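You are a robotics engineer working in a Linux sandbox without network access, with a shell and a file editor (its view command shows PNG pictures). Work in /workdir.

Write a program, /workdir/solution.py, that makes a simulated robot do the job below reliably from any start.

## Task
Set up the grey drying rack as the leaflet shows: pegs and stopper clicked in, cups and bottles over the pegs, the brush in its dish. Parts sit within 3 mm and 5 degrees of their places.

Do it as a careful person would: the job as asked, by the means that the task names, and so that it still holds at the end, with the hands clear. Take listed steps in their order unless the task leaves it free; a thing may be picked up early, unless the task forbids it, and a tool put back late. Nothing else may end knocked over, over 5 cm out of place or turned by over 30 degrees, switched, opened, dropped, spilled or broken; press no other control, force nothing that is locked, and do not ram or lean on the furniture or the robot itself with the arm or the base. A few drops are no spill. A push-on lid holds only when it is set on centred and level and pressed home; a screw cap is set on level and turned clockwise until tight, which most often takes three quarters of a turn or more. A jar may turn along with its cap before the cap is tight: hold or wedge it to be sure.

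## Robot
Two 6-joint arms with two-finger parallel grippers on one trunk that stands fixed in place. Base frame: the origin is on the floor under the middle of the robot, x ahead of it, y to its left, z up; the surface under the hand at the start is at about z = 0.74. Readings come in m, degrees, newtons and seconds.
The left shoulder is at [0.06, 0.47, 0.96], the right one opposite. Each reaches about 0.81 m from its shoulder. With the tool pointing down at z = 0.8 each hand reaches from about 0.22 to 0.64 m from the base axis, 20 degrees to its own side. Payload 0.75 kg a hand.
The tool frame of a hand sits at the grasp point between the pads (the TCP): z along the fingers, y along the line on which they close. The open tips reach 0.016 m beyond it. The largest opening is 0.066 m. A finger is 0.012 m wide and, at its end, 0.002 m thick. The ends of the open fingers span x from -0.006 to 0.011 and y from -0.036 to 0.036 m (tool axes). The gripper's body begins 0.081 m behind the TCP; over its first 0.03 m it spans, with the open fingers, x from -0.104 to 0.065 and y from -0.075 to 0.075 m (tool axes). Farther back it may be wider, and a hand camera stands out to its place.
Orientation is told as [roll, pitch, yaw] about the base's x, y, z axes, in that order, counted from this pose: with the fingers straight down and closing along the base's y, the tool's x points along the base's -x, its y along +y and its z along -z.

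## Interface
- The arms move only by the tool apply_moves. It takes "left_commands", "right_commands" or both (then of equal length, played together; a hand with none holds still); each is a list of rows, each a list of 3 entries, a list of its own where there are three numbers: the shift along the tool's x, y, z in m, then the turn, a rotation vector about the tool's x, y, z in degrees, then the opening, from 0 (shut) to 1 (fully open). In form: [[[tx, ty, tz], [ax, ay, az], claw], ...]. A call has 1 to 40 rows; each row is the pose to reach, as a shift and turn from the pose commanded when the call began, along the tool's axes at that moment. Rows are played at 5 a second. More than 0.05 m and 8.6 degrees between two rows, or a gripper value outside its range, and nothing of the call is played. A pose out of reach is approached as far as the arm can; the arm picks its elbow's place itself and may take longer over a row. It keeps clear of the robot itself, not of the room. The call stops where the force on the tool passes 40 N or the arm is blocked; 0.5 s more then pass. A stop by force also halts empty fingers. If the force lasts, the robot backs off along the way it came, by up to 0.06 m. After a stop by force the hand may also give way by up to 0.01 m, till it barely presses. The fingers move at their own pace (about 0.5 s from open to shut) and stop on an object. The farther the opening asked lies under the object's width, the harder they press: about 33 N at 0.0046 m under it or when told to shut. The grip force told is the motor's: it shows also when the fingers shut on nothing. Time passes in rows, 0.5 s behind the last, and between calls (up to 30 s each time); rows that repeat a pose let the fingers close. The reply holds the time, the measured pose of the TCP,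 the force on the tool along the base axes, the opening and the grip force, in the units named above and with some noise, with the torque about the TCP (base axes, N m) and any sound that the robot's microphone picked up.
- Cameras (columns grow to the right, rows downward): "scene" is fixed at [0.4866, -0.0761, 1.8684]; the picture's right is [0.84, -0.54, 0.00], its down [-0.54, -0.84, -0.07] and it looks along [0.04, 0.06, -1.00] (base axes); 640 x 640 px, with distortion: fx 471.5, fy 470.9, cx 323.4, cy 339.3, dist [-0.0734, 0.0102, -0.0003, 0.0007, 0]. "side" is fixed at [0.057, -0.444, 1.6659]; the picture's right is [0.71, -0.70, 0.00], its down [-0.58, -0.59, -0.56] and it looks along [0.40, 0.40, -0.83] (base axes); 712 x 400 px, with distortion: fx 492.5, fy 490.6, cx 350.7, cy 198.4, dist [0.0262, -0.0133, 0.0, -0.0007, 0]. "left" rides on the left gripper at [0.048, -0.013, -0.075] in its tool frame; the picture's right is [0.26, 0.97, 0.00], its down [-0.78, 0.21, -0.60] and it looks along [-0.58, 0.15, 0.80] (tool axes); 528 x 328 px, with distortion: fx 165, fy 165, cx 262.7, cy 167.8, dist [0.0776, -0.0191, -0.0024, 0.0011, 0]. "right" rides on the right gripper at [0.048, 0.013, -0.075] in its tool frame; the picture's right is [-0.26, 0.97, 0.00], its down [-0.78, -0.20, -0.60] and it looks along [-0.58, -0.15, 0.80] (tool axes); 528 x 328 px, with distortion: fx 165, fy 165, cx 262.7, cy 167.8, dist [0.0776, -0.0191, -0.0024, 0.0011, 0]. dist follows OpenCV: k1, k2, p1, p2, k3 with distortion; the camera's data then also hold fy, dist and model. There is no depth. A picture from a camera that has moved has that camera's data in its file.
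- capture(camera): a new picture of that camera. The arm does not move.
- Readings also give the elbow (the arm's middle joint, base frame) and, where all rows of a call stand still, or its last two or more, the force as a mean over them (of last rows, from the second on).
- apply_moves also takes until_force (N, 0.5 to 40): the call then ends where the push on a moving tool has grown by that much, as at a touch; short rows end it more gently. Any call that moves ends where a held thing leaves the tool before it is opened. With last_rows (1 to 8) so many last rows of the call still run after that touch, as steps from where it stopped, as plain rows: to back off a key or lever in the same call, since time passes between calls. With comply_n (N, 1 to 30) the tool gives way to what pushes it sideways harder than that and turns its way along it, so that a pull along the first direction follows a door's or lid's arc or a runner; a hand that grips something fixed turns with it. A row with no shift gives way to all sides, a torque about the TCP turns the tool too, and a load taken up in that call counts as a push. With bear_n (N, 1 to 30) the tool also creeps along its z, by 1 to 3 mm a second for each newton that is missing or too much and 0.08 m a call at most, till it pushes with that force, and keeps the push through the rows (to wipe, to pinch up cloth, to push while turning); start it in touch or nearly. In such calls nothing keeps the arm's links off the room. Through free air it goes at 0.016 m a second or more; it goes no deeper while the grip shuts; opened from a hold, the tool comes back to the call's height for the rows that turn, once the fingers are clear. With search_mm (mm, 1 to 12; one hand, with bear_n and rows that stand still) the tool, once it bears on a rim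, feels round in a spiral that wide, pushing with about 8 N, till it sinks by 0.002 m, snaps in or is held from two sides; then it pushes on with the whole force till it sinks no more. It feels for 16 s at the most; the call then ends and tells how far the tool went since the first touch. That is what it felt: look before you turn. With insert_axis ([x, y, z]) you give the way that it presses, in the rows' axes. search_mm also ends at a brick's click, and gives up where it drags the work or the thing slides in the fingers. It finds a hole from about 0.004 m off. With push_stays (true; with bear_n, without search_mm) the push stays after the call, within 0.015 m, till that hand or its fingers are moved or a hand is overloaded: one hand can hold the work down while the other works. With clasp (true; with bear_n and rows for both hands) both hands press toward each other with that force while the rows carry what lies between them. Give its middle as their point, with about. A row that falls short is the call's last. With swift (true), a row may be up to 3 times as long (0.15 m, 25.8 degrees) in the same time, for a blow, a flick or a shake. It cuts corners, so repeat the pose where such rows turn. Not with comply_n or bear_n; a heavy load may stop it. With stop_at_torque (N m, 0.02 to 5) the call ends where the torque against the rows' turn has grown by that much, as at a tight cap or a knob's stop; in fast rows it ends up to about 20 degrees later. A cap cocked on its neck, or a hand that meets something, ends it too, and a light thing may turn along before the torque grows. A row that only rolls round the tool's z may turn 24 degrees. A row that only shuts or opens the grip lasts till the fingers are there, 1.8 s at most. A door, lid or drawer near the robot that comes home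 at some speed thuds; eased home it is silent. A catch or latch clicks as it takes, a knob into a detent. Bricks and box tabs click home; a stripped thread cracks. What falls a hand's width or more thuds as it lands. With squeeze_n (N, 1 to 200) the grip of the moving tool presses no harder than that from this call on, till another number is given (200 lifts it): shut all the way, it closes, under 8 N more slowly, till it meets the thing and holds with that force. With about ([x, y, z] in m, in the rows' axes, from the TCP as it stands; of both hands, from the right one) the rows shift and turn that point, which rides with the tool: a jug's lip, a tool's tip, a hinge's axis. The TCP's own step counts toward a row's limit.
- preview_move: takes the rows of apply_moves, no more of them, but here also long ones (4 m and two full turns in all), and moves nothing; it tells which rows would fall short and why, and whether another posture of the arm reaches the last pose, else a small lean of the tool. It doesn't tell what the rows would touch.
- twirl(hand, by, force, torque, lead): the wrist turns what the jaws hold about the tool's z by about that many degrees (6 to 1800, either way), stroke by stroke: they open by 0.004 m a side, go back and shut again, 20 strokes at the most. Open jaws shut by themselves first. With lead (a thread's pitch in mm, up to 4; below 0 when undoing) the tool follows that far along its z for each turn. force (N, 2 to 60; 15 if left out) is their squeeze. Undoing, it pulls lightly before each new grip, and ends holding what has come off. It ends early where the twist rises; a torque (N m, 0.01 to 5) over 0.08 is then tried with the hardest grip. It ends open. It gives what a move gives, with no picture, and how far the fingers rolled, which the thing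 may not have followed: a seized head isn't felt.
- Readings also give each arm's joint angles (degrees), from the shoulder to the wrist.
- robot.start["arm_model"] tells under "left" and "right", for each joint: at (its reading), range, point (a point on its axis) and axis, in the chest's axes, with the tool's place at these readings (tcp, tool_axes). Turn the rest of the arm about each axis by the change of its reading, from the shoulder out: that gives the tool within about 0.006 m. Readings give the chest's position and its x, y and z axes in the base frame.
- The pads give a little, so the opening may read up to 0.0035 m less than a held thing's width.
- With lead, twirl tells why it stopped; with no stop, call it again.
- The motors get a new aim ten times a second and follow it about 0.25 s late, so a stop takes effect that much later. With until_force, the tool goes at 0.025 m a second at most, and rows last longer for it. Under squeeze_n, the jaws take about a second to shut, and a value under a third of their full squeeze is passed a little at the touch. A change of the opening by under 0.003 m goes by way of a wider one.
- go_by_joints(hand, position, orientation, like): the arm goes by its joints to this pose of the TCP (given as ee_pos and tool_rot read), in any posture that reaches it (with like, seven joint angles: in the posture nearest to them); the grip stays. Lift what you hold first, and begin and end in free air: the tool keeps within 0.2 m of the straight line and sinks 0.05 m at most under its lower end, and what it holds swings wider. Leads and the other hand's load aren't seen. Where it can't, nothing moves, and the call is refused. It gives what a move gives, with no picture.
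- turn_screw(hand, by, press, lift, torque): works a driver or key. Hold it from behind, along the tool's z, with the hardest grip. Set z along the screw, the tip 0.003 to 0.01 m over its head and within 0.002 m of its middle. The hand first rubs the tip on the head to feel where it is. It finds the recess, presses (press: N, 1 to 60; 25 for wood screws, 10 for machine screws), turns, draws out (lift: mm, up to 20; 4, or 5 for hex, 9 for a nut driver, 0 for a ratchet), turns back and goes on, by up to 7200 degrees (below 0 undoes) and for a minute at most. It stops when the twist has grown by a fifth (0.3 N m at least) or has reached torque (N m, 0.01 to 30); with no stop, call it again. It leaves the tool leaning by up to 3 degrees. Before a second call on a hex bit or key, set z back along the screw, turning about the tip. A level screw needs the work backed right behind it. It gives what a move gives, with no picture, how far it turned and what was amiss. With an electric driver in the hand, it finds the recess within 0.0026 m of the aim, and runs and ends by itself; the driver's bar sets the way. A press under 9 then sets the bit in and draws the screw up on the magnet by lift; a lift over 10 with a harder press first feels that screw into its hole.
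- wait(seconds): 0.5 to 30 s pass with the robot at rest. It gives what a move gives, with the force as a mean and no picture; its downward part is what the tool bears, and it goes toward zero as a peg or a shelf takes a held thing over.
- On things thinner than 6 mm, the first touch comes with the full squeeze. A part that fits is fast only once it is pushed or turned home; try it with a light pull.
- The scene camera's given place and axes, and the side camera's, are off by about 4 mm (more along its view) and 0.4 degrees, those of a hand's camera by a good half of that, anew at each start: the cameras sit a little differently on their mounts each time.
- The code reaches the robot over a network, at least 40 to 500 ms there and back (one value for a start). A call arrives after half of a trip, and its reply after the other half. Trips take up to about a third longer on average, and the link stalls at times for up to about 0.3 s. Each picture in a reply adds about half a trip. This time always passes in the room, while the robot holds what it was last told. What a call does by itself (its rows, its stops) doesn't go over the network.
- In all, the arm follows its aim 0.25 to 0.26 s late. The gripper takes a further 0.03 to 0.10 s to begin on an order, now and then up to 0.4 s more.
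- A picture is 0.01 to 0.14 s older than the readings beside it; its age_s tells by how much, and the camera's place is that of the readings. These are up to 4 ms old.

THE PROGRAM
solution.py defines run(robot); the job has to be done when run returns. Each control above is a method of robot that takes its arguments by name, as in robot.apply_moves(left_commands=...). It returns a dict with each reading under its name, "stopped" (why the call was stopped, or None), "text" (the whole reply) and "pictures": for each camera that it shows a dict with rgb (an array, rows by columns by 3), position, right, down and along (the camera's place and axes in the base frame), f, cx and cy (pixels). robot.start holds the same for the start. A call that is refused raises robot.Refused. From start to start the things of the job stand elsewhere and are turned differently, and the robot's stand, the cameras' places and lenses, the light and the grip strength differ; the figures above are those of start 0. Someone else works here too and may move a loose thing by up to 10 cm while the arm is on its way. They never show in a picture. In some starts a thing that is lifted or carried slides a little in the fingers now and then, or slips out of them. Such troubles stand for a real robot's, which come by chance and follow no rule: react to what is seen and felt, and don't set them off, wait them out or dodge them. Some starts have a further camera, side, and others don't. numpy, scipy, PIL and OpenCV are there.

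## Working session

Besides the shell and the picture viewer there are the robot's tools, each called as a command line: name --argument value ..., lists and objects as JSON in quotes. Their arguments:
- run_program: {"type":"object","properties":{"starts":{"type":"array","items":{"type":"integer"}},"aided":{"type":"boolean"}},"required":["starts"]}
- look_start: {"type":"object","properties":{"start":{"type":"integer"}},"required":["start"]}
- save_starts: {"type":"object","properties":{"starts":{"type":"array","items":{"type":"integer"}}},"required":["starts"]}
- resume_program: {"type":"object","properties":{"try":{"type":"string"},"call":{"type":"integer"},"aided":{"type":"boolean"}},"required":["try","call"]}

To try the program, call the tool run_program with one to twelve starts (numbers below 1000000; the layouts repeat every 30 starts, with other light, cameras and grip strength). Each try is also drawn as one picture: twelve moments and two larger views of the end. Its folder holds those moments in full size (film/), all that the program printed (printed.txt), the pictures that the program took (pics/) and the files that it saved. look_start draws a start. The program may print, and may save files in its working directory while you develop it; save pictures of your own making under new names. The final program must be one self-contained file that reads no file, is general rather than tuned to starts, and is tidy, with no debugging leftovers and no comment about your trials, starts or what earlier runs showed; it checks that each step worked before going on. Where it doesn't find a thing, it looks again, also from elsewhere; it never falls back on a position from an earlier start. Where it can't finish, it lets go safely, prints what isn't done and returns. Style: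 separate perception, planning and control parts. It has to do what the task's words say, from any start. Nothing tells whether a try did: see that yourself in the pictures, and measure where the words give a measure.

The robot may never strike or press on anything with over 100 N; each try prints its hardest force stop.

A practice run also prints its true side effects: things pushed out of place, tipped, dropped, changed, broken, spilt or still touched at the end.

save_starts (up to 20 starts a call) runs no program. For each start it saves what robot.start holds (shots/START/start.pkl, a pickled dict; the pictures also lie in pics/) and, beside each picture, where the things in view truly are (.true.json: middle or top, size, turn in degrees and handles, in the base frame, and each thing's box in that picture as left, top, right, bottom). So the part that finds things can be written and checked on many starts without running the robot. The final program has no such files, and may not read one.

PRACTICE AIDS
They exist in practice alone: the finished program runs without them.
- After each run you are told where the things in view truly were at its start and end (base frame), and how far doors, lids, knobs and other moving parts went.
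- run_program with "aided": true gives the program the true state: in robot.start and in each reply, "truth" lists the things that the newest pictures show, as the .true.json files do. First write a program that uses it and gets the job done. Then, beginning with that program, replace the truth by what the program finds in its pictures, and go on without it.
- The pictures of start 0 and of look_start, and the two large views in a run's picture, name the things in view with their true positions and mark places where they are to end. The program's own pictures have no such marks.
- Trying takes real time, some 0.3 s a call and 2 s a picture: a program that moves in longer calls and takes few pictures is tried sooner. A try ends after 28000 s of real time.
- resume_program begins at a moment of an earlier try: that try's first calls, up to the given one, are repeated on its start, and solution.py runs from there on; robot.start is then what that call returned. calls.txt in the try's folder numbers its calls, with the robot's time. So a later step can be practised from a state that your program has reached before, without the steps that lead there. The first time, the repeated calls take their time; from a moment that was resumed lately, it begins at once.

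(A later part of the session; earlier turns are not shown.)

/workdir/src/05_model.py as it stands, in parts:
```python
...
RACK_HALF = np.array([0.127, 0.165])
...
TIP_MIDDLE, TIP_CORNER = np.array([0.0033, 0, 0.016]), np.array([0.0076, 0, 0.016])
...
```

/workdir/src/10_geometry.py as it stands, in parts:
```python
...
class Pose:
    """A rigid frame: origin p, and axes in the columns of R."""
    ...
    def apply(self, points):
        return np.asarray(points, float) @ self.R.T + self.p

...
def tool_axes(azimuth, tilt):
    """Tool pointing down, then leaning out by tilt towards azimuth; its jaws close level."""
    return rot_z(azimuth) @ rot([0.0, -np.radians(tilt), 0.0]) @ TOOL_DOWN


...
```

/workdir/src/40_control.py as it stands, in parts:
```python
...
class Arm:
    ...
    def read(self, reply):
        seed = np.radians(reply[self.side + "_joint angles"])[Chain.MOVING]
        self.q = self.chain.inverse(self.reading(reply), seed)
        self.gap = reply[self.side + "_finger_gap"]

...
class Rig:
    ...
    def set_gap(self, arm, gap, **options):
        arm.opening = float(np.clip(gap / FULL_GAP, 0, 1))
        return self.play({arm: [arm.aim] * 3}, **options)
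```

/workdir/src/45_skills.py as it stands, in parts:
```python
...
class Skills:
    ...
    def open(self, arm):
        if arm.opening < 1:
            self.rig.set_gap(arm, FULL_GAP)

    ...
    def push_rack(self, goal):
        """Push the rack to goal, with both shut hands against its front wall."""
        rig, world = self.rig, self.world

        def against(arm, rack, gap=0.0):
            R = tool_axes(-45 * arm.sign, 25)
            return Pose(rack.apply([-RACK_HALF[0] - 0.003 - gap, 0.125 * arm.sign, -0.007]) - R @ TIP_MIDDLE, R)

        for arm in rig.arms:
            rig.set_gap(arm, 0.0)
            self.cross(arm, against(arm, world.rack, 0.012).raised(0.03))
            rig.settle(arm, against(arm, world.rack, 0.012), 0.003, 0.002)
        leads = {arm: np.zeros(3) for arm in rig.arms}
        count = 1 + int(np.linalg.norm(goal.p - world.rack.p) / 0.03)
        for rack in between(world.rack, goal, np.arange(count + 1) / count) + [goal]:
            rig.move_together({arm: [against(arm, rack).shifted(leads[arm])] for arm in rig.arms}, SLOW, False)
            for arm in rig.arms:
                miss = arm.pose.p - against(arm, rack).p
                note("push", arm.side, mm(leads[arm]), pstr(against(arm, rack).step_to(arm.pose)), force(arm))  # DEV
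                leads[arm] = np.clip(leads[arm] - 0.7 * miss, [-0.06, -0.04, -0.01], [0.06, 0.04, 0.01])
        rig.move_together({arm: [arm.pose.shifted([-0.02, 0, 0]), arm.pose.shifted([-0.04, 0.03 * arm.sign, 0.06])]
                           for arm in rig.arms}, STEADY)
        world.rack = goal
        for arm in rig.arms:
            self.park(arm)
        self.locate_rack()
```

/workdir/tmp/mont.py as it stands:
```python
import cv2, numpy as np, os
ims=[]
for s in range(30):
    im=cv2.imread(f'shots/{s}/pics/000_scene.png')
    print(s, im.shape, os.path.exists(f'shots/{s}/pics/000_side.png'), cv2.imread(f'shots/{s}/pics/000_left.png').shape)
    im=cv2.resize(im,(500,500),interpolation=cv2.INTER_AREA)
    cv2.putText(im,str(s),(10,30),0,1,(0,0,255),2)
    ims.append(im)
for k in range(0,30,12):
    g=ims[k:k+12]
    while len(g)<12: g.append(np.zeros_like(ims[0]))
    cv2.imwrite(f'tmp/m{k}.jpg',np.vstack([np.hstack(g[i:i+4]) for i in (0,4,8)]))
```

```bash
cd /workdir && cat dev/build.py dev/devlib.py dev/lib0.py dev/mont.py; echo ------; cat tmp/t1.py; echo -----; cat tmp/plan.py
```

```text
import glob,sys,re
# build.py final | build.py dev [extra.py]
mode=sys.argv[1]
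parts=[open(f).read().rstrip('\n')+'\n' for f in sorted(glob.glob('/workdir/src/*.py'))]
if mode=='final':
    out='\n\n'.join(parts); out='\n'.join(l for l in out.split('\n') if not l.endswith('# DEV'))
    out=re.sub(r'\n{4,}','\n\n\n',out)
else:
    out='\n\n'.join(parts[:1]+[open('/workdir/dev/devlib.py').read()]+parts[1:]+[open(f).read() if f.endswith('.py') else 'RESUME=(%r,%s)'%tuple(f.split('@')) for f in sys.argv[2:]])
compile(out,'solution.py','exec'); open('/workdir/solution.py','w').write(out); print(out.count('\n'),'lines')
import pickle, time, os
np.set_printoptions(precision=2, suppress=True, linewidth=220)
class Spy:
    """Wraps the robot: counts calls, logs replies."""
    def __init__(s, robot): s.r=robot; s.start=robot.start; s.Refused=robot.Refused; s.n=0; s.last=robot.start
    def __getattr__(s, name):
        def call(**kw):
            rep=getattr(s.r,name)(**kw); s.n+=1
            if name!='capture':
                s.last=rep
                extra=[l for l in rep['text'].split('\n') if not l.startswith(('clock','left_','right_','chest','left joints','right joints','stops so far'))]
                if extra or rep['stopped']: note('   reply',name,rep['stopped'],extra)
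            return rep
        return call
_LOG=[]; _SPY=[None]
def note(*a):
    if not _LOG: _LOG.append(open('log.txt','w'))
    s=_SPY[0]
    print('%4d %6.1f'%(s.n,s.last['clock']) if s else '',*a,file=_LOG[0],flush=True)
def spy(robot):
    _SPY[0]=Spy(robot); return _SPY[0]
def mm(v): return (np.asarray(v)*1000).round(1)
def pstr(step): return '%s %s'%(mm(step[:3]),np.degrees(step[3:]).round(1))
def force(arm): return _SPY[0].last[arm.side+'_wrist_force']
def shot(name,view,groups,sc=2):
    im=cv2.resize((255*np.clip(view.rgb/255,0,1)**.75).astype(np.uint8)[...,::-1],None,fx=sc,fy=sc,interpolation=cv2.INTER_CUBIC)
    for m in groups:
        if not len(m): continue
        o,t=m.measure(view,2)
        for p,oo,tt in zip(m.pixels,o,t): cv2.circle(im,tuple(np.rint((p+0.5)*sc-0.5).astype(int)),1,(0,220,0) if abs(oo)<0.9 and tt>0.15 else (0,0,255),-1)
    if view.width==528: im=im[::-1,::-1].copy()
    cv2.putText(im,'%d %s'%(_SPY[0].n,name),(5,22),0,0.7,(0,255,255),2)
    os.makedirs('shots',exist_ok=True); cv2.imwrite('shots/%04d_%s.jpg'%(_SPY[0].n,name.replace(' ','_')),im,[1,85])

class _P(pickle.Pickler):
    def persistent_id(s,o):
        if isinstance(o,Spy): return ('spy',)
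        if isinstance(o,(type,Shape)):
            for k,v in globals().items():
                if v is o: return ('g',k)
class _U(pickle.Unpickler):
    def persistent_load(s,i): return _SPY[0] if i[0]=='spy' else globals()[i[1]]
def checkpoint(job,name=''):
    os.makedirs('ck',exist_ok=True); _P(open('ck/%d.pkl'%_SPY[0].n,'wb')).dump(job); note('CHECKPOINT',_SPY[0].n,name)
def restore(robot,run,n):
    spy(robot).n=n
    return _U(open('/workdir/runs/%s/ck/%d.pkl'%(run,n),'rb')).load()

def record(arm):
    l=_SPY[0].last
    with open('statics.txt','a') as f: print(_SPY[0].n,arm.sign,*arm.q,*arm.aim,*l[arm.side+'_wrist_force'],*l[arm.side+'_ft_torque'],file=f)

RESUME=None
def resumed(job):
    if not RESUME: return job
    _SPY[0].n=RESUME[1]
    return _U(open('/workdir/runs/%s/ck/%d.pkl'%RESUME,'rb')).load()
import numpy as np, cv2, pickle, json, glob
from scipy.spatial.transform import Rotation
from scipy.optimize import least_squares
np.set_printoptions(precision=2,suppress=True,linewidth=200)
EDGE_NOISE=1.0
for f in sorted(glob.glob('/workdir/src/*.py')): exec(compile(open(f).read(),f,'exec'))
def start(s): return pickle.load(open(f'/workdir/shots/{s}/start.pkl','rb'))
def truth(s):
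    th={}
    for f in glob.glob(f'/workdir/shots/{s}/pics/*.true.json'):
        for t in json.load(open(f))['things']: th[(t['name'],tuple(t['centre']))]=t
    return list(th.values())
def draw(view,groups,sc=3,box=None,gamma=0.7,dots=None):
    im=(255*np.clip(view.rgb/255,0,1)**gamma).astype(np.uint8)[...,::-1]
    im=cv2.resize(im,None,fx=sc,fy=sc,interpolation=cv2.INTER_CUBIC)
    cs,_=cv2.findContours(cv2.resize(view.blind,None,fx=sc,fy=sc,interpolation=cv2.INTER_NEAREST),cv2.RETR_LIST,cv2.CHAIN_APPROX_SIMPLE); cv2.drawContours(im,cs,-1,(255,0,255),1)
    for m in groups:
        if not len(m): continue
        o,t=m.measure(view,2)
        for p,oo,tt in zip(m.pixels,o,t):
            cv2.circle(im,tuple(np.rint((p+0.5)*sc-0.5).astype(int)),1,(0,255,0) if abs(oo)<0.7 and tt>0.15 else (0,0,255),-1)
    if box is not None: im=im[max(0,int(box[1]*sc)):int(box[3]*sc),max(0,int(box[0]*sc)):int(box[2]*sc)]
    return im
def tile(ims,cols):
    H=max(i.shape[0] for i in ims);W=max(i.shape[1] for i in ims)
    ims=[cv2.copyMakeBorder(i,0,H-i.shape[0],0,W-i.shape[1],cv2.BORDER_CONSTANT) for i in ims]
    while len(ims)%cols: ims.append(np.zeros_like(ims[0]))
    return np.vstack([np.hstack(ims[i:i+cols]) for i in range(0,len(ims),cols)])
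def load(path):
    d=json.load(open(path+'.json')); d['rgb']=cv2.imread(path+'.png')[...,::-1]; return d
class _U(pickle.Unpickler):
    def persistent_load(s,i): return None if i[0]=='spy' else globals()[i[1]]
def restore(run,n): return _U(open('/workdir/runs/%s/ck/%d.pkl'%(run,n),'rb')).load()
def note(*a): print(*a)
def mm(v): return (np.asarray(v)*1000).round(1)
def pstr(step): return '%s %s'%(mm(step[:3]),np.degrees(step[3:]).round(1))
def shot(*a): pass
import sys,cv2,numpy as np
# usage: mont.py out cols scale files...
out,cols,sc=sys.argv[1],int(sys.argv[2]),float(sys.argv[3]); fs=sys.argv[4:]
ims=[]
for f in fs:
    im=cv2.imread(f)
    if f.endswith(('left.png','right.png')): im=im[::-1,::-1].copy()
    im=cv2.resize(im,None,fx=sc,fy=sc,interpolation=cv2.INTER_CUBIC if sc>1 else cv2.INTER_AREA)
    cv2.putText(im,f.split('/')[-1][:-4],(5,18),0,0.6,(0,0,255),2); ims.append(im)
H=max(i.shape[0] for i in ims);W=max(i.shape[1] for i in ims)
ims=[cv2.copyMakeBorder(i,0,H-i.shape[0],0,W-i.shape[1],cv2.BORDER_CONSTANT) for i in ims]
while len(ims)%cols: ims.append(np.zeros_like(ims[0]))
cv2.imwrite(out,np.vstack([np.hstack(ims[i:i+cols]) for i in range(0,len(ims),cols)]))
------
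exec(open('dev/lib0.py').read())
class R: start=start(0)
job=Job(R); w=job.world; w.rack=WORK_PLACE; w.fitted=w.steps_left(); T=w.obstacles(); P=hand_points(0.0); res=[]
F=np.vstack([edge_points(FINGER_HULLS[0],0.002)*f for f in ([1,1,1],[1,-1,1])])
arm=job.rig.left
for y in (0.079,0.125,0.14):
  for az in (0,-30,-45,-60,-75,-90,-100,-110,-120,-135,-150):
    for tilt in (-10,0,5,10,15,20,25,30,35,40,45):
        Rm=tool_axes(az*arm.sign,tilt); p=Pose(w.rack.apply([-RACK_HALF[0],y*arm.sign,-0.007])-Rm@TIP_MIDDLE,Rm)
        L=w.rack.inverse().apply(p.apply(F)); m=(L[:,2]<0.005)&(np.abs(L[:,1])<0.16); g=L[m,0].max()+RACK_HALF[0]
        poses=[p.shifted([-g-k,0,0]) for k in (-0.001,0.008)]
        far=poses[0].shifted([0.2,0,0])
        a=min(distance_to_things(p.apply(P),T) for p in poses); b=min(distance_to_room(p.apply(P)) for p in poses)+.008
        res.append((min(a,b),y,az,tilt,a,b,arm.stretch(far),g,arm.reaches(poses[0])))
for r in sorted(res,key=lambda r:-r[0])[:10]: print(arm.side,r[1:4],mm(r[4:8]),r[8])
-----
exec(open('dev/lib0.py').read())
import sys,time
def note(*a): pass
for s in map(int,sys.argv[1:]):
    st=start(s); 
    class R: start=st
    job=Job(R); w=job.world; rig=job.rig
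    v=View(st['pictures']['scene'])
    for a in rig.arms: blind_arm(v,a.chain,a.q)
    t=[t for t in truth(s) if 'rack' in t['name']][0]; w.place_rack(Pose(t['centre'],rot_z(t['yaw']+90)))
    b=v.blind; v=View(st['pictures']['scene'],gains=grey_balance(v,w.rack)); v.blind=b; w.survey(v)
    w.loose=[x for x in w.loose if x.shape in(TALL_PEG,STOPPER)]
    M={'yellow':YELLOW_CUP,'blue':BLUE_CUP,'orange':ORANGE_CUP,'pink':PINK_BOTTLE,'purple':PURPLE_BOTTLE,'white':DISH,'round':BRUSH,'short':SHORT_PEG}
    for t in truth(s):
        k=t['name'].split()[0]
        if k in M: w.loose.append(Thing(M[k],Pose([*t['centre'][:2],TRAY_Z])))
    job.survey=lambda: None; out=[]; t0=time.time()
    def tell(p): out.append('%s%d/%.0f'%(p.arm.side[0],p.tilt,p.cost))
    for sh in (DISH,BRUSH):
        for spots,arms in ((MIDDLE_SPOTS,[rig.left]),([(x,-y) for x,y in SIDE_SPOTS],[rig.right])):
            try: th,foot,p=job.choose(sh,lambda th:free_spots(sh,spots,w.loose_things(th)),.03,arms); th.pose=Pose(foot); tell(p)
            except Trouble: out.append('X'+sh.name)
    w.rack=WORK_PLACE; out.append('|')
    for sh,seat in w.steps_left():
        if any(x.shape is sh for x in w.loose):
            try: th,_,p=job.choose(sh,lambda th:[w.rack.apply(seat.p)],WAY_IN[sh][0]+HOVER); w.loose.remove(th); tell(p)
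            except Trouble: out.append('X'+sh.name)
        else: out.append('-')
        w.fitted.append((sh,seat))
    print(s,*out,'t%.0f'%(time.time()-t0),flush=True)
```

View /workdir/start0/pics/000_scene.png

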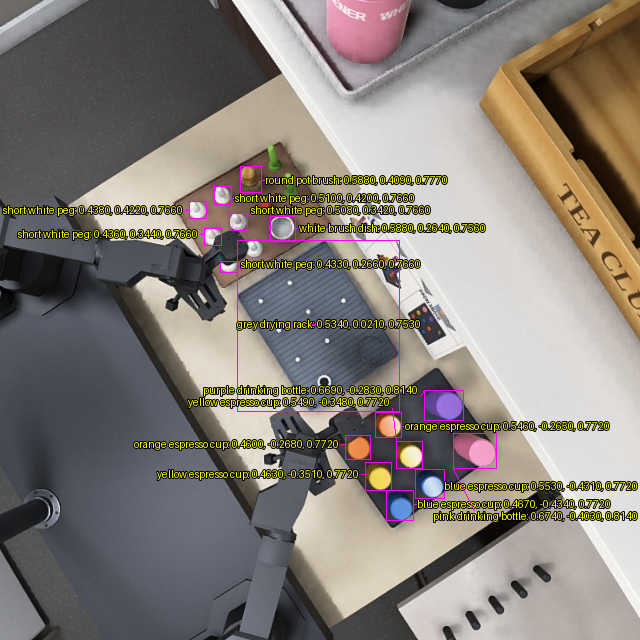

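```bash
cd /workdir && python tmp/t1.py; ls runs; ls runs/010_start*/ | head -30; ls shots/0/pics
```

```text
left (0.14, -120, 45) [ 12.2  17.2 502.4  24.2] True
left (0.14, -110, 40) [ 11.2  11.5 481.7  18.1] True
left (0.079, -45, 0) [ 10.4  11.7 561.6  10.5] True
left (0.14, -110, 45) [ 15.4  10.1 479.2  21.1] True
left (0.079, -135, 0) [  9.3  12.5 559.4   8.9] True
left (0.14, -120, 40) [  8.8  16.5 502.9  20.8] True
left (0.079, -120, 0) [  8.2  12.5 560.8   8.2] True
left (0.079, -60, 5) [  8.    9.5 545.    8.1] True
left (0.14, -110, 35) [  8.   10.5 483.8  16.5] True
left (0.079, -60, 0) [  7.6  12.5 562.1   9.5] True
003_start0
004_start0
004_start1
004_start2
005_start1
006_start2
006_start8
007_start0
008_start0
009_start0
010_start0
calls.txt
ck
film
film.png
log.txt
pics
printed.txt
shots
solution.py
statics.txt
000_left.json
000_left.png
000_left.true.json
000_right.json
000_right.png
000_right.true.json
000_scene.json
000_scene.png
000_scene.true.json
000_side.json
000_side.png
000_side.true.json
```

```bash
cd /workdir && python - <<'E'
import re
p='src/45_skills.py'; s=open(p).read()
old=s[s.index("        def against(arm, rack, gap=0.0):"):s.index("        for arm in rig.arms:\n            rig.set_gap(arm, 0.0)")]
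new='''        def against(arm, rack, gap=0.0):
            y, azimuth, finger = (0.079, -45, 0.0105) if arm is rig.left else (-0.115, 75, 0.008)
            R = tool_axes(azimuth, 0)
            return Pose(rack.apply([-RACK_HALF[0] - finger - gap, y, -0.007]) - R @ TIP_MIDDLE, R)

'''
s=s.replace(old,new).replace("against(arm, world.rack, 0.012)","against(arm, world.rack, 0.007)")
open(p,'w').write(s)
E
python dev/build.py dev
```

```text
1845 lines
```

run_program --starts '[0,3,4,5,6,7]'

```text
start 0: the program ran to its end; ended at 1646 s after 900 calls; force stops 0; side effects: none; picture: runs/011_start0/film.png
truly, at the start (base frame, m): grey drying rack middle [0.534, 0.021, 0.753], turned -90.0 degrees; yellow espresso cup middle [0.463, -0.351, 0.772], turned -88.0 degrees; blue espresso cup middle [0.467, -0.434, 0.772], turned -88.0 degrees; orange espresso cup middle [0.46, -0.268, 0.772], turned -88.0 degrees; orange espresso cup middle [0.546, -0.265, 0.772], turned -88.0 degrees; yellow espresso cup middle [0.549, -0.348, 0.772], turned -88.0 degrees; blue espresso cup middle [0.553, -0.431, 0.772], turned -88.0 degrees; pink drinking bottle middle [0.674, -0.403, 0.814], turned -88.0 degrees; purple drinking bottle middle [0.669, -0.283, 0.814], turned -88.0 degrees; white brush dish middle [0.588, 0.264, 0.756], turned -92.0 degrees; round pot brush middle [0.588, 0.409, 0.777], turned -92.0 degrees; short white peg middle [0.438, 0.422, 0.766], turned -92.0 degrees; short white peg middle [0.436, 0.344, 0.766], turned -92.0 degrees; short white peg middle [0.433, 0.266, 0.766], turned -92.0 degrees; short white peg middle [0.51, 0.42, 0.766], turned -92.0 degrees; short white peg middle [0.508, 0.342, 0.766], turned -92.0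 degrees
truly, at the end (base frame, m): grey drying rack middle [0.384, -0.002, 0.753], turned -86.0 degrees; yellow espresso cup middle [0.373, 0.116, 0.782], turned -94.0 degrees; blue espresso cup middle [0.379, 0.035, 0.782], turned -36.0 degrees; orange espresso cup middle [0.385, -0.046, 0.782], turned -62.0 degrees; orange espresso cup middle [0.291, 0.11, 0.782], turned -74.0 degrees; yellow espresso cup middle [0.297, 0.029, 0.782], turned -68.0 degrees; blue espresso cup middle [0.305, -0.053, 0.782], turned -33.0 degrees; pink drinking bottle middle [0.676, -0.404, 0.814], turned -86.0 degrees; purple drinking bottle middle [0.669, -0.283, 0.814], turned -88.0 degrees; white brush dish middle [0.468, -0.111, 0.766], turned -176.0 degrees; round pot brush middle [0.467, -0.111, 0.791], turned -170.0 degrees; short white peg middle [0.379, 0.036, 0.776], turned -138.0 degrees; short white peg middle [0.304, -0.052, 0.776], turned -139.0 degrees; short white peg middle [0.386, -0.046, 0.777], turned -115.0 degrees; short white peg middle [0.291, 0.111, 0.776], turned -143.0 degrees; short white peg middle [0.373, 0.118, 0.776], turned -124.0 degrees
trouble: the dish does not sit right
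trouble: the dish does not sit right
trouble: the rack is not where it was
trouble: the rack is not where it was
trouble: the rack is not where it was
trouble: the rack is not where it was
trouble: the rack is not where it was
trouble: the rack is not where it was
Stopped, because the rack is not where it was.
Not done: pink bottle, purple bottle

start 3: the program ran to its end; ended at 132 s after 77 calls; force stops 0; side effects: none; picture: runs/011_start3/film.png
truly, at the start (base frame, m): grey drying rack middle [0.533, 0.004, 0.753], turned -88.0 degrees; yellow espresso cup middle [0.421, -0.313, 0.772], turned -92.0 degrees; blue espresso cup middle [0.418, -0.395, 0.772], turned -92.0 degrees; orange espresso cup middle [0.424, -0.23, 0.772], turned -92.0 degrees; orange espresso cup middle [0.51, -0.233, 0.772], turned -92.0 degrees; yellow espresso cup middle [0.507, -0.316, 0.772], turned -92.0 degrees; blue espresso cup middle [0.503, -0.399, 0.772], turned -92.0 degrees; pink drinking bottle middle [0.626, -0.381, 0.814], turned -92.0 degrees; purple drinking bottle middle [0.631, -0.261, 0.814], turned -92.0 degrees; white brush dish middle [0.612, 0.301, 0.756], turned -93.0 degrees; round pot brush middle [0.614, 0.446, 0.777], turned -93.0 degrees; short white peg middle [0.465, 0.461, 0.766], turned -93.0 degrees; short white peg middle [0.461, 0.384, 0.766], turned -93.0 degrees; short white peg middle [0.457, 0.306, 0.766], turned -93.0 degrees; short white peg middle [0.537, 0.458, 0.766], turned -93.0 degrees; short white peg middle [0.533, 0.38, 0.766], turned -93.0 degrees
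truly, at the end (base frame, m): grey drying rack middle [0.533, 0.004, 0.753], turned -88.0 degrees; yellow espresso cup middle [0.421, -0.313, 0.772], turned -92.0 degrees; blue espresso cup middle [0.418, -0.395, 0.772], turned -92.0 degrees; orange espresso cup middle [0.424, -0.23, 0.772], turned -92.0 degrees; orange espresso cup middle [0.51, -0.233, 0.772], turned -92.0 degrees; yellow espresso cup middle [0.507, -0.316, 0.772], turned -92.0 degrees; blue espresso cup middle [0.503, -0.399, 0.772], turned -92.0 degrees; pink drinking bottle middle [0.626, -0.381, 0.814], turned -92.0 degrees; purple drinking bottle middle [0.631, -0.261, 0.814], turned -92.0 degrees; white brush dish middle [0.225, 0.05, 0.752], turned -140.0 degrees; round pot brush middle [0.614, 0.446, 0.777], turned -93.0 degrees; short white peg middle [0.465, 0.461, 0.766], turned -93.0 degrees; short white peg middle [0.461, 0.384, 0.766], turned -93.0 degrees; short white peg middle [0.457, 0.306, 0.766], turned -93.0 degrees; short white peg middle [0.537, 0.458, 0.766], turned -93.0 degrees; short white peg middle [0.533, 0.38, 0.766], turned -93.0 degrees
trouble: the dish is not where it was
trouble: the dish is not in sight
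trouble: the dish is not in sight
trouble: the dish is not in sight
trouble: the dish is not in sight
trouble: the dish is not in sight
Stopped, because the dish is not in sight.
Not done: short peg, short peg, short peg, short peg, short peg, short peg, tall peg, tall peg, stopper, dish, yellow cup, blue cup, orange cup, orange cup, yellow cup, blue cup, brush, pink bottle, purple bottle

start 4: the program ran to its end; ended at 1479 s after 807 calls; force stops 0; side effects: none; picture: runs/011_start4/film.png
truly, at the start (base frame, m): grey drying rack middle [0.568, 0.017, 0.753], turned -86.0 degrees; yellow espresso cup middle [0.432, -0.34, 0.772], turned -95.0 degrees; blue espresso cup middle [0.425, -0.423, 0.772], turned -95.0 degrees; orange espresso cup middle [0.439, -0.258, 0.772], turned -95.0 degrees; orange espresso cup middle [0.525, -0.265, 0.772], turned -95.0 degrees; yellow espresso cup middle [0.518, -0.348, 0.772], turned -95.0 degrees; blue espresso cup middle [0.511, -0.43, 0.772], turned -95.0 degrees; pink drinking bottle middle [0.634, -0.418, 0.814], turned -95.0 degrees; purple drinking bottle middle [0.644, -0.298, 0.814], turned -95.0 degrees; white brush dish middle [0.594, 0.3, 0.756], turned -86.0 degrees; round pot brush middle [0.579, 0.444, 0.777], turned -86.0 degrees; short white peg middle [0.429, 0.442, 0.766], turned -86.0 degrees; short white peg middle [0.434, 0.364, 0.766], turned -86.0 degrees; short white peg middle [0.44, 0.286, 0.766], turned -86.0 degrees; short white peg middle [0.501, 0.447, 0.766], turned -86.0 degrees; short white peg middle [0.506, 0.369, 0.766], turned -86.0 degrees
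truly, at the end (base frame, m): grey drying rack middle [0.381, -0.002, 0.753], turned -86.0 degrees; yellow espresso cup middle [0.371, 0.118, 0.782], turned -83.0 degrees; blue espresso cup middle [0.376, 0.035, 0.782], turned -45.0 degrees; orange espresso cup middle [0.381, -0.046, 0.782], turned -72.0 degrees; orange espresso cup middle [0.29, 0.112, 0.782], turned -65.0 degrees; yellow espresso cup middle [0.293, 0.029, 0.782], turned -76.0 degrees; blue espresso cup middle [0.299, -0.051, 0.782], turned -40.0 degrees; pink drinking bottle middle [0.632, -0.411, 0.814], turned -88.0 degrees; purple drinking bottle middle [0.644, -0.298, 0.814], turned -95.0 degrees; white brush dish middle [0.463, -0.111, 0.766], turned -154.0 degrees; round pot brush middle [0.463, -0.112, 0.791], turned -173.0 degrees; short white peg middle [0.382, -0.046, 0.776], turned -130.0 degrees; short white peg middle [0.3, -0.051, 0.777], turned -150.0 degrees; short white peg middle [0.294, 0.03, 0.776], turned -142.0 degrees; short white peg middle [0.371, 0.118, 0.776], turned -123.0 degrees; short white peg middle [0.289, 0.112, 0.776], turned -122.0 degrees
trouble: the brush is not where it was
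trouble: the dish does not sit right
trouble: the rack is not where it was
trouble: the rack is not where it was
trouble: the rack is not where it was
trouble: the rack is not where it was
trouble: the rack is not where it was
trouble: the rack is not where it was
Stopped, because the rack is not where it was.
Not done: pink bottle, purple bottle

start 5: the program ran to its end; ended at 1559 s after 967 calls; force stops 0; side effects: none; picture: runs/011_start5/film.png
truly, at the start (base frame, m): grey drying rack middle [0.531, 0.005, 0.753], turned -87.0 degrees; yellow espresso cup middle [0.472, -0.348, 0.772], turned -93.0 degrees; blue espresso cup middle [0.467, -0.431, 0.772], turned -93.0 degrees; orange espresso cup middle [0.476, -0.265, 0.772], turned -93.0 degrees; orange espresso cup middle [0.562, -0.27, 0.772], turned -93.0 degrees; yellow espresso cup middle [0.557, -0.353, 0.772], turned -93.0 degrees; blue espresso cup middle [0.553, -0.436, 0.772], turned -93.0 degrees; pink drinking bottle middle [0.676, -0.42, 0.814], turned -93.0 degrees; purple drinking bottle middle [0.683, -0.3, 0.814], turned -93.0 degrees; white brush dish middle [0.584, 0.301, 0.756], turned -93.0 degrees; round pot brush middle [0.588, 0.446, 0.777], turned -93.0 degrees; short white peg middle [0.439, 0.463, 0.766], turned -93.0 degrees; short white peg middle [0.434, 0.385, 0.766], turned -93.0 degrees; short white peg middle [0.429, 0.307, 0.766], turned -93.0 degrees; short white peg middle [0.51, 0.459, 0.766], turned -93.0 degrees; short white peg middle [0.506, 0.381, 0.766], turned -93.0 degrees
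truly, at the end (base frame, m): grey drying rack middle [0.375, 0.009, 0.753], turned -86.0 degrees; yellow espresso cup middle [0.364, 0.127, 0.782], turned -97.0 degrees; blue espresso cup middle [0.37, 0.046, 0.782], turned -41.0 degrees; orange espresso cup middle [0.376, -0.036, 0.782], turned -66.0 degrees; orange espresso cup middle [0.282, 0.122, 0.782], turned -76.0 degrees; yellow espresso cup middle [0.287, 0.041, 0.782], turned -71.0 degrees; blue espresso cup middle [0.294, -0.043, 0.782], turned -38.0 degrees; pink drinking bottle middle [0.678, -0.419, 0.814], turned -93.0 degrees; purple drinking bottle middle [0.683, -0.3, 0.814], turned -93.0 degrees; white brush dish middle [0.458, -0.1, 0.766], turned -162.0 degrees; round pot brush middle [0.458, -0.101, 0.791], turned -178.0 degrees; short white peg middle [0.371, 0.046, 0.776], turned -144.0 degrees; short white peg middle [0.295, -0.041, 0.776], turned -143.0 degrees; short white peg middle [0.377, -0.035, 0.776], turned -122.0 degrees; short white peg middle [0.283, 0.122, 0.776], turned -146.0 degrees; short white peg middle [0.365, 0.128, 0.776], turned -128.0 degrees
trouble: the stopper does not go on
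trouble: the dish does not sit right
trouble: the dish does not sit right
trouble: the rack is not where it was
trouble: the rack is not where it was
trouble: the rack is not where it was
trouble: the rack is not where it was
trouble: the rack is not where it was
trouble: the rack is not where it was
Stopped, because the rack is not where it was.
Not done: pink bottle, purple bottle

start 6: the program ran to its end; ended at 127 s after 77 calls; force stops 0; side effects: none; picture: runs/011_start6/film.png
truly, at the start (base frame, m): grey drying rack middle [0.525, 0.012, 0.753], turned -95.0 degrees; yellow espresso cup middle [0.43, -0.313, 0.772], turned -90.0 degrees; blue espresso cup middle [0.431, -0.396, 0.772], turned -90.0 degrees; orange espresso cup middle [0.429, -0.23, 0.772], turned -90.0 degrees; orange espresso cup middle [0.515, -0.23, 0.772], turned -90.0 degrees; yellow espresso cup middle [0.516, -0.313, 0.772], turned -90.0 degrees; blue espresso cup middle [0.517, -0.396, 0.772], turned -90.0 degrees; pink drinking bottle middle [0.638, -0.372, 0.814], turned -90.0 degrees; purple drinking bottle middle [0.637, -0.252, 0.814], turned -90.0 degrees; white brush dish middle [0.59, 0.257, 0.756], turned -90.0 degrees; round pot brush middle [0.585, 0.402, 0.777], turned -90.0 degrees; short white peg middle [0.435, 0.41, 0.766], turned -90.0 degrees; short white peg middle [0.435, 0.332, 0.766], turned -90.0 degrees; short white peg middle [0.435, 0.254, 0.766], turned -90.0 degrees; short white peg middle [0.507, 0.41, 0.766], turned -90.0 degrees; short white peg middle [0.507, 0.332, 0.766], turned -90.0 degrees
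truly, at the end (base frame, m): grey drying rack middle [0.525, 0.012, 0.753], turned -95.0 degrees; yellow espresso cup middle [0.43, -0.313, 0.772], turned -90.0 degrees; blue espresso cup middle [0.431, -0.396, 0.772], turned -90.0 degrees; orange espresso cup middle [0.429, -0.23, 0.772], turned -90.0 degrees; orange espresso cup middle [0.515, -0.23, 0.772], turned -90.0 degrees; yellow espresso cup middle [0.516, -0.313, 0.772], turned -90.0 degrees; blue espresso cup middle [0.517, -0.396, 0.772], turned -90.0 degrees; pink drinking bottle middle [0.638, -0.372, 0.814], turned -90.0 degrees; purple drinking bottle middle [0.637, -0.252, 0.814], turned -90.0 degrees; white brush dish middle [0.335, 0.076, 0.752], turned -135.0 degrees; round pot brush middle [0.585, 0.402, 0.777], turned -90.0 degrees; short white peg middle [0.435, 0.41, 0.766], turned -90.0 degrees; short white peg middle [0.435, 0.332, 0.766], turned -90.0 degrees; short white peg middle [0.435, 0.254, 0.766], turned -90.0 degrees; short white peg middle [0.507, 0.41, 0.766], turned -90.0 degrees; short white peg middle [0.507, 0.332, 0.766], turned -90.0 degrees
trouble: the dish is not where it was
trouble: the dish is not in sight
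trouble: the dish is not in sight
trouble: the dish is not in sight
trouble: the dish is not in sight
trouble: the dish is not in sight
Stopped, because the dish is not in sight.
Not done: short peg, short peg, short peg, short peg, short peg, short peg, tall peg, tall peg, stopper, dish, yellow cup, blue cup, orange cup, orange cup, yellow cup, blue cup, brush, pink bottle, purple bottle

start 7: the program ran to its end; ended at 1154 s after 740 calls; force stops 0; side effects: none; picture: runs/011_start7/film.png
truly, at the start (base frame, m): grey drying rack middle [0.573, 0.0, 0.753], turned -88.0 degrees; yellow espresso cup middle [0.437, -0.326, 0.772], turned -88.0 degrees; blue espresso cup middle [0.44, -0.409, 0.772], turned -88.0 degrees; orange espresso cup middle [0.433, -0.243, 0.772], turned -88.0 degrees; orange espresso cup middle [0.519, -0.24, 0.772], turned -88.0 degrees; yellow espresso cup middle [0.523, -0.323, 0.772], turned -88.0 degrees; blue espresso cup middle [0.526, -0.406, 0.772], turned -88.0 degrees; pink drinking bottle middle [0.647, -0.378, 0.814], turned -88.0 degrees; purple drinking bottle middle [0.642, -0.258, 0.814], turned -88.0 degrees; white brush dish middle [0.62, 0.286, 0.756], turned -90.0 degrees; round pot brush middle [0.614, 0.431, 0.777], turned -90.0 degrees; short white peg middle [0.464, 0.438, 0.766], turned -90.0 degrees; short white peg middle [0.464, 0.36, 0.766], turned -90.0 degrees; short white peg middle [0.465, 0.282, 0.766], turned -90.0 degrees; short white peg middle [0.536, 0.439, 0.766], turned -90.0 degrees; short white peg middle [0.536, 0.361, 0.766], turned -90.0 degrees
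truly, at the end (base frame, m): grey drying rack middle [0.391, 0.006, 0.753], turned -86.0 degrees; yellow espresso cup middle [0.303, 0.038, 0.782], turned -44.0 degrees; blue espresso cup middle [0.385, 0.044, 0.782], turned -54.0 degrees; orange espresso cup middle [0.392, -0.037, 0.782], turned -82.0 degrees; orange espresso cup middle [0.3, 0.12, 0.782], turned -47.0 degrees; yellow espresso cup middle [0.381, 0.126, 0.782], turned -29.0 degrees; blue espresso cup middle [0.309, -0.043, 0.782], turned -36.0 degrees; pink drinking bottle middle [0.643, -0.377, 0.814], turned -82.0 degrees; purple drinking bottle middle [0.642, -0.258, 0.814], turned -88.0 degrees; white brush dish middle [0.472, -0.104, 0.766], turned -172.0 degrees; round pot brush middle [0.472, -0.105, 0.791], turned -172.0 degrees; short white peg middle [0.391, -0.038, 0.776], turned -146.0 degrees; short white peg middle [0.309, -0.043, 0.776], turned -135.0 degrees; short white peg middle [0.386, 0.044, 0.776], turned -122.0 degrees; short white peg middle [0.304, 0.039, 0.776], turned -145.0 degrees; short white peg middle [0.38, 0.126, 0.777], turned -128.0 degrees
trouble: the rack is not where it was
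trouble: the rack is not where it was
trouble: the rack is not where it was
trouble: the rack is not where it was
trouble: the rack is not where it was
trouble: the rack is not where it was
Stopped, because the rack is not where it was.
Not done: pink bottle, purple bottle
```

```bash
cd /workdir; grep -n "TROUBLE\|PLAN\|CHECKPOINT" runs/011_start0/log.txt | cut -c1-130 | head -90
```

```text
23:  44   88.6 CHECKPOINT 44 ready
26:  46   88.6 PLAN dish [588.8 270.8 744. ] left 20 -21 -64 cost 0.0
35:  66  125.6 PLAN dish [290.   0. 740.] right 15 64 39 cost 0.0
46:  85  162.0 PLAN brush [587.9 414.5 744. ] left 20 -6 -64 cost 0.0
55: 101  197.6 PLAN brush [290.   0. 740.] right 15 64 22 cost 0.0
63: 116  232.8 CHECKPOINT 116 ferried
73: 135  277.0 CHECKPOINT 135 step 0
75: 136  277.0 PLAN short peg [432.4 271.2 744. ] left 15 -28 -57 cost 0.0
90: 159  319.5 CHECKPOINT 159 step 1
92: 160  319.5 PLAN short peg [436.6 350.3 744. ] left 15 -18 -65 cost 0.0
108: 184  364.8 CHECKPOINT 184 step 2
110: 185  364.8 PLAN short peg [439.  427.9 744. ] left 20 -6 -53 cost 0.0
125: 211  413.4 CHECKPOINT 211 step 3
127: 212  413.4 PLAN short peg [505.5 269.6 744. ] left 15 -24 -61 cost 0.0
141: 233  452.4 CHECKPOINT 233 step 4
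143: 234  452.4 PLAN short peg [507.9 347.7 744. ] left 20 -15 -48 cost 0.0
157: 254  490.4 CHECKPOINT 254 step 5
159: 255  490.4 PLAN short peg [510.7 425.6 744. ] left 20 -6 -57 cost 0.0
173: 276  530.1 CHECKPOINT 276 step 6
175: 277  530.1 PLAN tall peg [657.9 343.2 744. ] left 20 18 -48 cost 0.5
192: 303  581.3 CHECKPOINT 303 step 7
194: 304  581.3 PLAN tall peg [660.4 421.2 744. ] left 20 -5 -41 cost 0.0
209: 327  626.5 CHECKPOINT 327 step 8
211: 328  626.5 PLAN stopper [586.6 345.  744. ] left 25 -13 -65 cost 0.4
224: 351  670.6 CHECKPOINT 351 step 9
226: 352  670.6 PLAN dish [ 309.3 -270.7  740. ] right 15 54 42 cost 0.1
274: 440  803.5 TROUBLE the dish does not sit right
277: 444  809.8 PLAN dish [ 468.7 -104.8  753.5] right 20 42 42 cost 0.0
324: 526  929.1 TROUBLE the dish does not sit right
327: 530  935.4 PLAN dish [ 468.6 -104.8  753.5] right 20 42 42 cost 0.0
367: 601 1038.6 CHECKPOINT 601 step 10
369: 602 1038.6 PLAN yellow cup [ 464.9 -345.   744. ] right 30 67 62 cost 1.7
381: 621 1075.6 CHECKPOINT 621 step 11
383: 622 1075.6 PLAN blue cup [ 468.5 -428.2  744. ] right 20 6 58 cost 0.0
395: 643 1116.9 CHECKPOINT 643 step 12
397: 644 1116.9 PLAN orange cup [ 461.3 -262.3  744. ] right 20 27 53 cost 0.0
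409: 661 1148.6 CHECKPOINT 661 step 13
411: 662 1148.6 PLAN orange cup [ 547.2 -257.9  744. ] right 20 54 68 cost 0.6
423: 686 1191.7 CHECKPOINT 686 step 14
425: 687 1191.7 PLAN yellow cup [ 550.7 -341.6  744. ] right 15 45 65 cost 1.0
437: 705 1228.7 CHECKPOINT 705 step 15
439: 706 1228.7 PLAN blue cup [ 555.5 -423.4  744. ] right 20 5 60 cost 0.0
451: 725 1266.8 CHECKPOINT 725 step 16
453: 726 1266.8 PLAN brush [ 311.  -367.9  740. ] right 15 22 42 cost 0.0
486: 781 1350.2 CHECKPOINT 781 step 17
488: 782 1350.2 PLAN pink bottle [ 675.  -396.5  744. ] right 50 -8 56 cost 3.1
495: 793 1377.9 TROUBLE the rack is not where it was
500: 802 1399.9 PLAN pink bottle [ 675.8 -396.9  744. ] right 50 -8 56 cost 3.0
507: 812 1426.4 TROUBLE the rack is not where it was
513: 821 1448.3 PLAN pink bottle [ 676.8 -396.8  744. ] right 50 -8 56 cost 3.0
520: 833 1477.1 TROUBLE the rack is not where it was
525: 842 1498.6 PLAN pink bottle [ 677.3 -395.7  744. ] right 50 -8 56 cost 3.0
532: 853 1526.1 TROUBLE the rack is not where it was
538: 862 1548.2 PLAN pink bottle [ 678.7 -396.7  744. ] right 50 -8 56 cost 3.0
545: 873 1575.8 TROUBLE the rack is not where it was
550: 881 1596.2 PLAN pink bottle [ 677.7 -396.7  744. ] right 50 -8 56 cost 3.0
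557: 892 1624.1 TROUBLE the rack is not where it was
```

View /workdir/runs/011_start0/film.png

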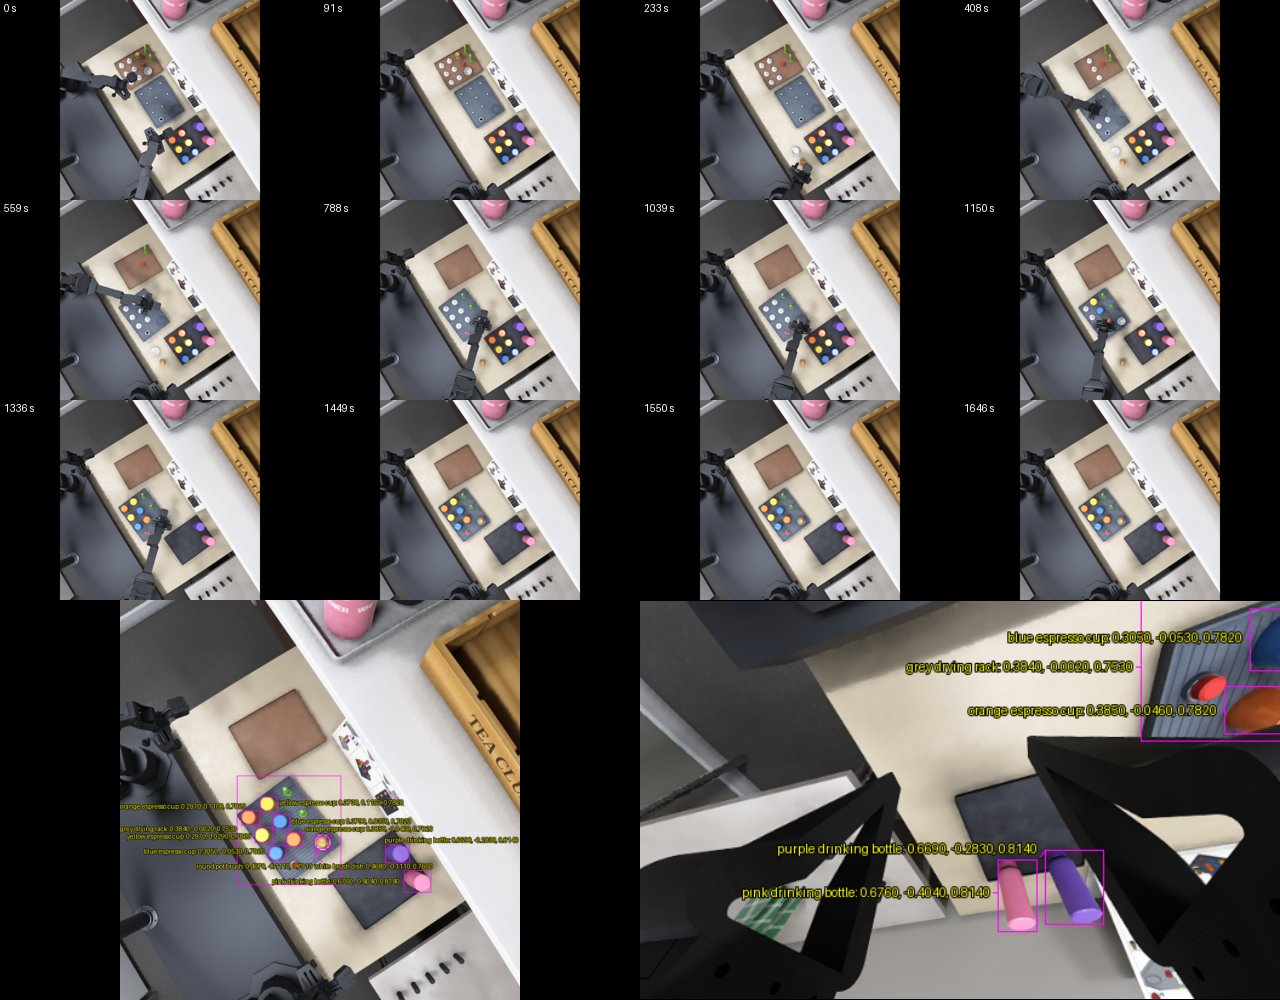

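```bash
cd /workdir && sed -n 488,500p runs/011_start0/log.txt | cut -c1-170; ls runs/011_start0/shots | awk -F_ '$1>=782 && $1<=800' | tr '\n' ' '; echo; sed -n 226,250p runs/011_start0/log.txt | cut -c1-190; python dev/mont.py tmp/a.png 2 0.75 $(ls runs/011_start0/shots/* | awk -F'[/_]' '$5>=782 && $5<=793')
```

```text
 782 1350.2 PLAN pink bottle [ 675.  -396.5  744. ] right 50 -8 56 cost 3.1
 784 1356.2 take pink bottle [ 0.1  0.9 -0.3] 1.00 143 0.96
 788 1364.4 take pink bottle [ 0.1 -0.2  0.3] 0.88 149 0.73
 789 1366.5 at grasp [ 0.4 -0.   1. ] [ 0.2 -0.2 -0.2]
 790 1368.3 gap 54.4 expected 56.7 [ 0.6 -0.   1.1] [ 0.1 -0.2 -0.2]
 793 1377.9 held [-0.1  0.9  0.1] [ 0.2 -0.2  0. ] 0.96 129 gap 54.4
 793 1377.9 rack seen [0. 0. 0.] [0. 0. 0.] 0.00 0
 793 1377.9 TROUBLE the rack is not where it was
 795 1386.5 held [-0.  -0.2 -0.1] [ 0.   0.3 -0. ] 0.88 121 gap 54.4
 797 1390.6 set down [0.5 0.5 0.4] [-0.2 -0.1  0.2] [-2.4, -0.5, 2.4]
 801 1399.9 rack located (array([386.4,   3.5, 753.4]), 4.7, 0.84)
 802 1399.9 survey: missing []
 802 1399.9 PLAN pink bottle [ 675.8 -396.9  744. ] right 50 -8 56 cost 3.0
0784_take.jpg 0788_take.jpg 0793_held.jpg 0793_rack.jpg 0795_held.jpg 
 352  670.6 PLAN dish [ 309.3 -270.7  740. ] right 15 54 42 cost 0.1
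 355  681.8 take dish [ 1.   0.4 -0.6] 0.82 97 0.49
 360  689.0 take dish [ 0.2 -0.  -0.4] 0.81 109 0.42
 361  691.0 at grasp [-0.3 -0.4  0.3] [-0.1 -0.1  0.2]
 362  692.7 gap 56.8 expected 57.6 [0.6 0.1 0.5] [-0.1 -0.1 -0.2]
 365  697.9 held [-0.1  0.1  0.4] [ 0.1 -0.2  0. ] 0.97 115 gap 56.8
 365  697.9 rack seen [-0.7  1.4 -0. ] [-0.1 -0.  -0.1] 0.96 165
 367  700.3 held [-0.1 -0.1  0.1] [-0.3 -0.   0. ] 0.97 115 gap 56.8
 367  700.3 rack seen [0.2 0.1 0. ] [-0.1 -0.  -0.2] 0.99 147
 368  702.7 set down [0.5 0.6 1. ] [ 0.2 -0.1 -0.2] [1.9, 2.4, 3.1]
 369  704.0 set down [ 0.3  0.2 -0.3] [ 0.1 -0.  -0.1] [1.7, 2.3, 5.6]
 372  707.8 rack seen [ 0.1 -0.2 -0. ] [-0.1  0.   0.1] 0.98 187
 372  707.8 result dish [ 0.1 -0.  -0.1] [-0. -0.  0.] 0.80 | free [ 0.4  0.2 -0.1] [-1.5  3.   0. ] 0.94
 374  710.1 take dish [0.  0.2 0. ] 0.91 109 0.58
 376  713.3 take dish [ 0.1 -0.  -0. ] 0.88 119 0.39
 377  715.3 at grasp [ 0.4 -0.9  0.2] [0.  0.2 0. ]
 378  717.0 gap 56.8 expected 57.6 [1.5 0.1 0.4] [ 0.4  0.2 -0.2]
 380  718.4 held [0.3 0.4 0.4] [ 1.2 -1.6 -0. ] 0.97 115 gap 56.8
 380  718.4 rack seen [-0.   0.1  0.1] [-0.   0.  -0.2] 0.96 132
 384  724.6 set down [-0.1  0.1  0.9] [ 0.1 -0.2 -0.3] [-7.2, -6.9, 2.1]
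 387  728.4 rack seen [-0.  -0.2  0.1] [-0.2  0.   0.4] 0.99 211
 387  728.4 result dish [-0.  -0.2  0.1] [-0. -0.  0.] 0.79 | free [ 0.4  0.  -0.1] [-1.6  2.7  0. ] 0.92
 389  730.7 take dish [-0.3  0.1 -0.2] 0.93 111 0.49
 395  739.2 take dish [0.2 0.1 0. ] 0.86 116 0.44
 396  741.4 at grasp [-0.4 -0.2 -0.9] [ 0.1 -0.2 -0.2]
```

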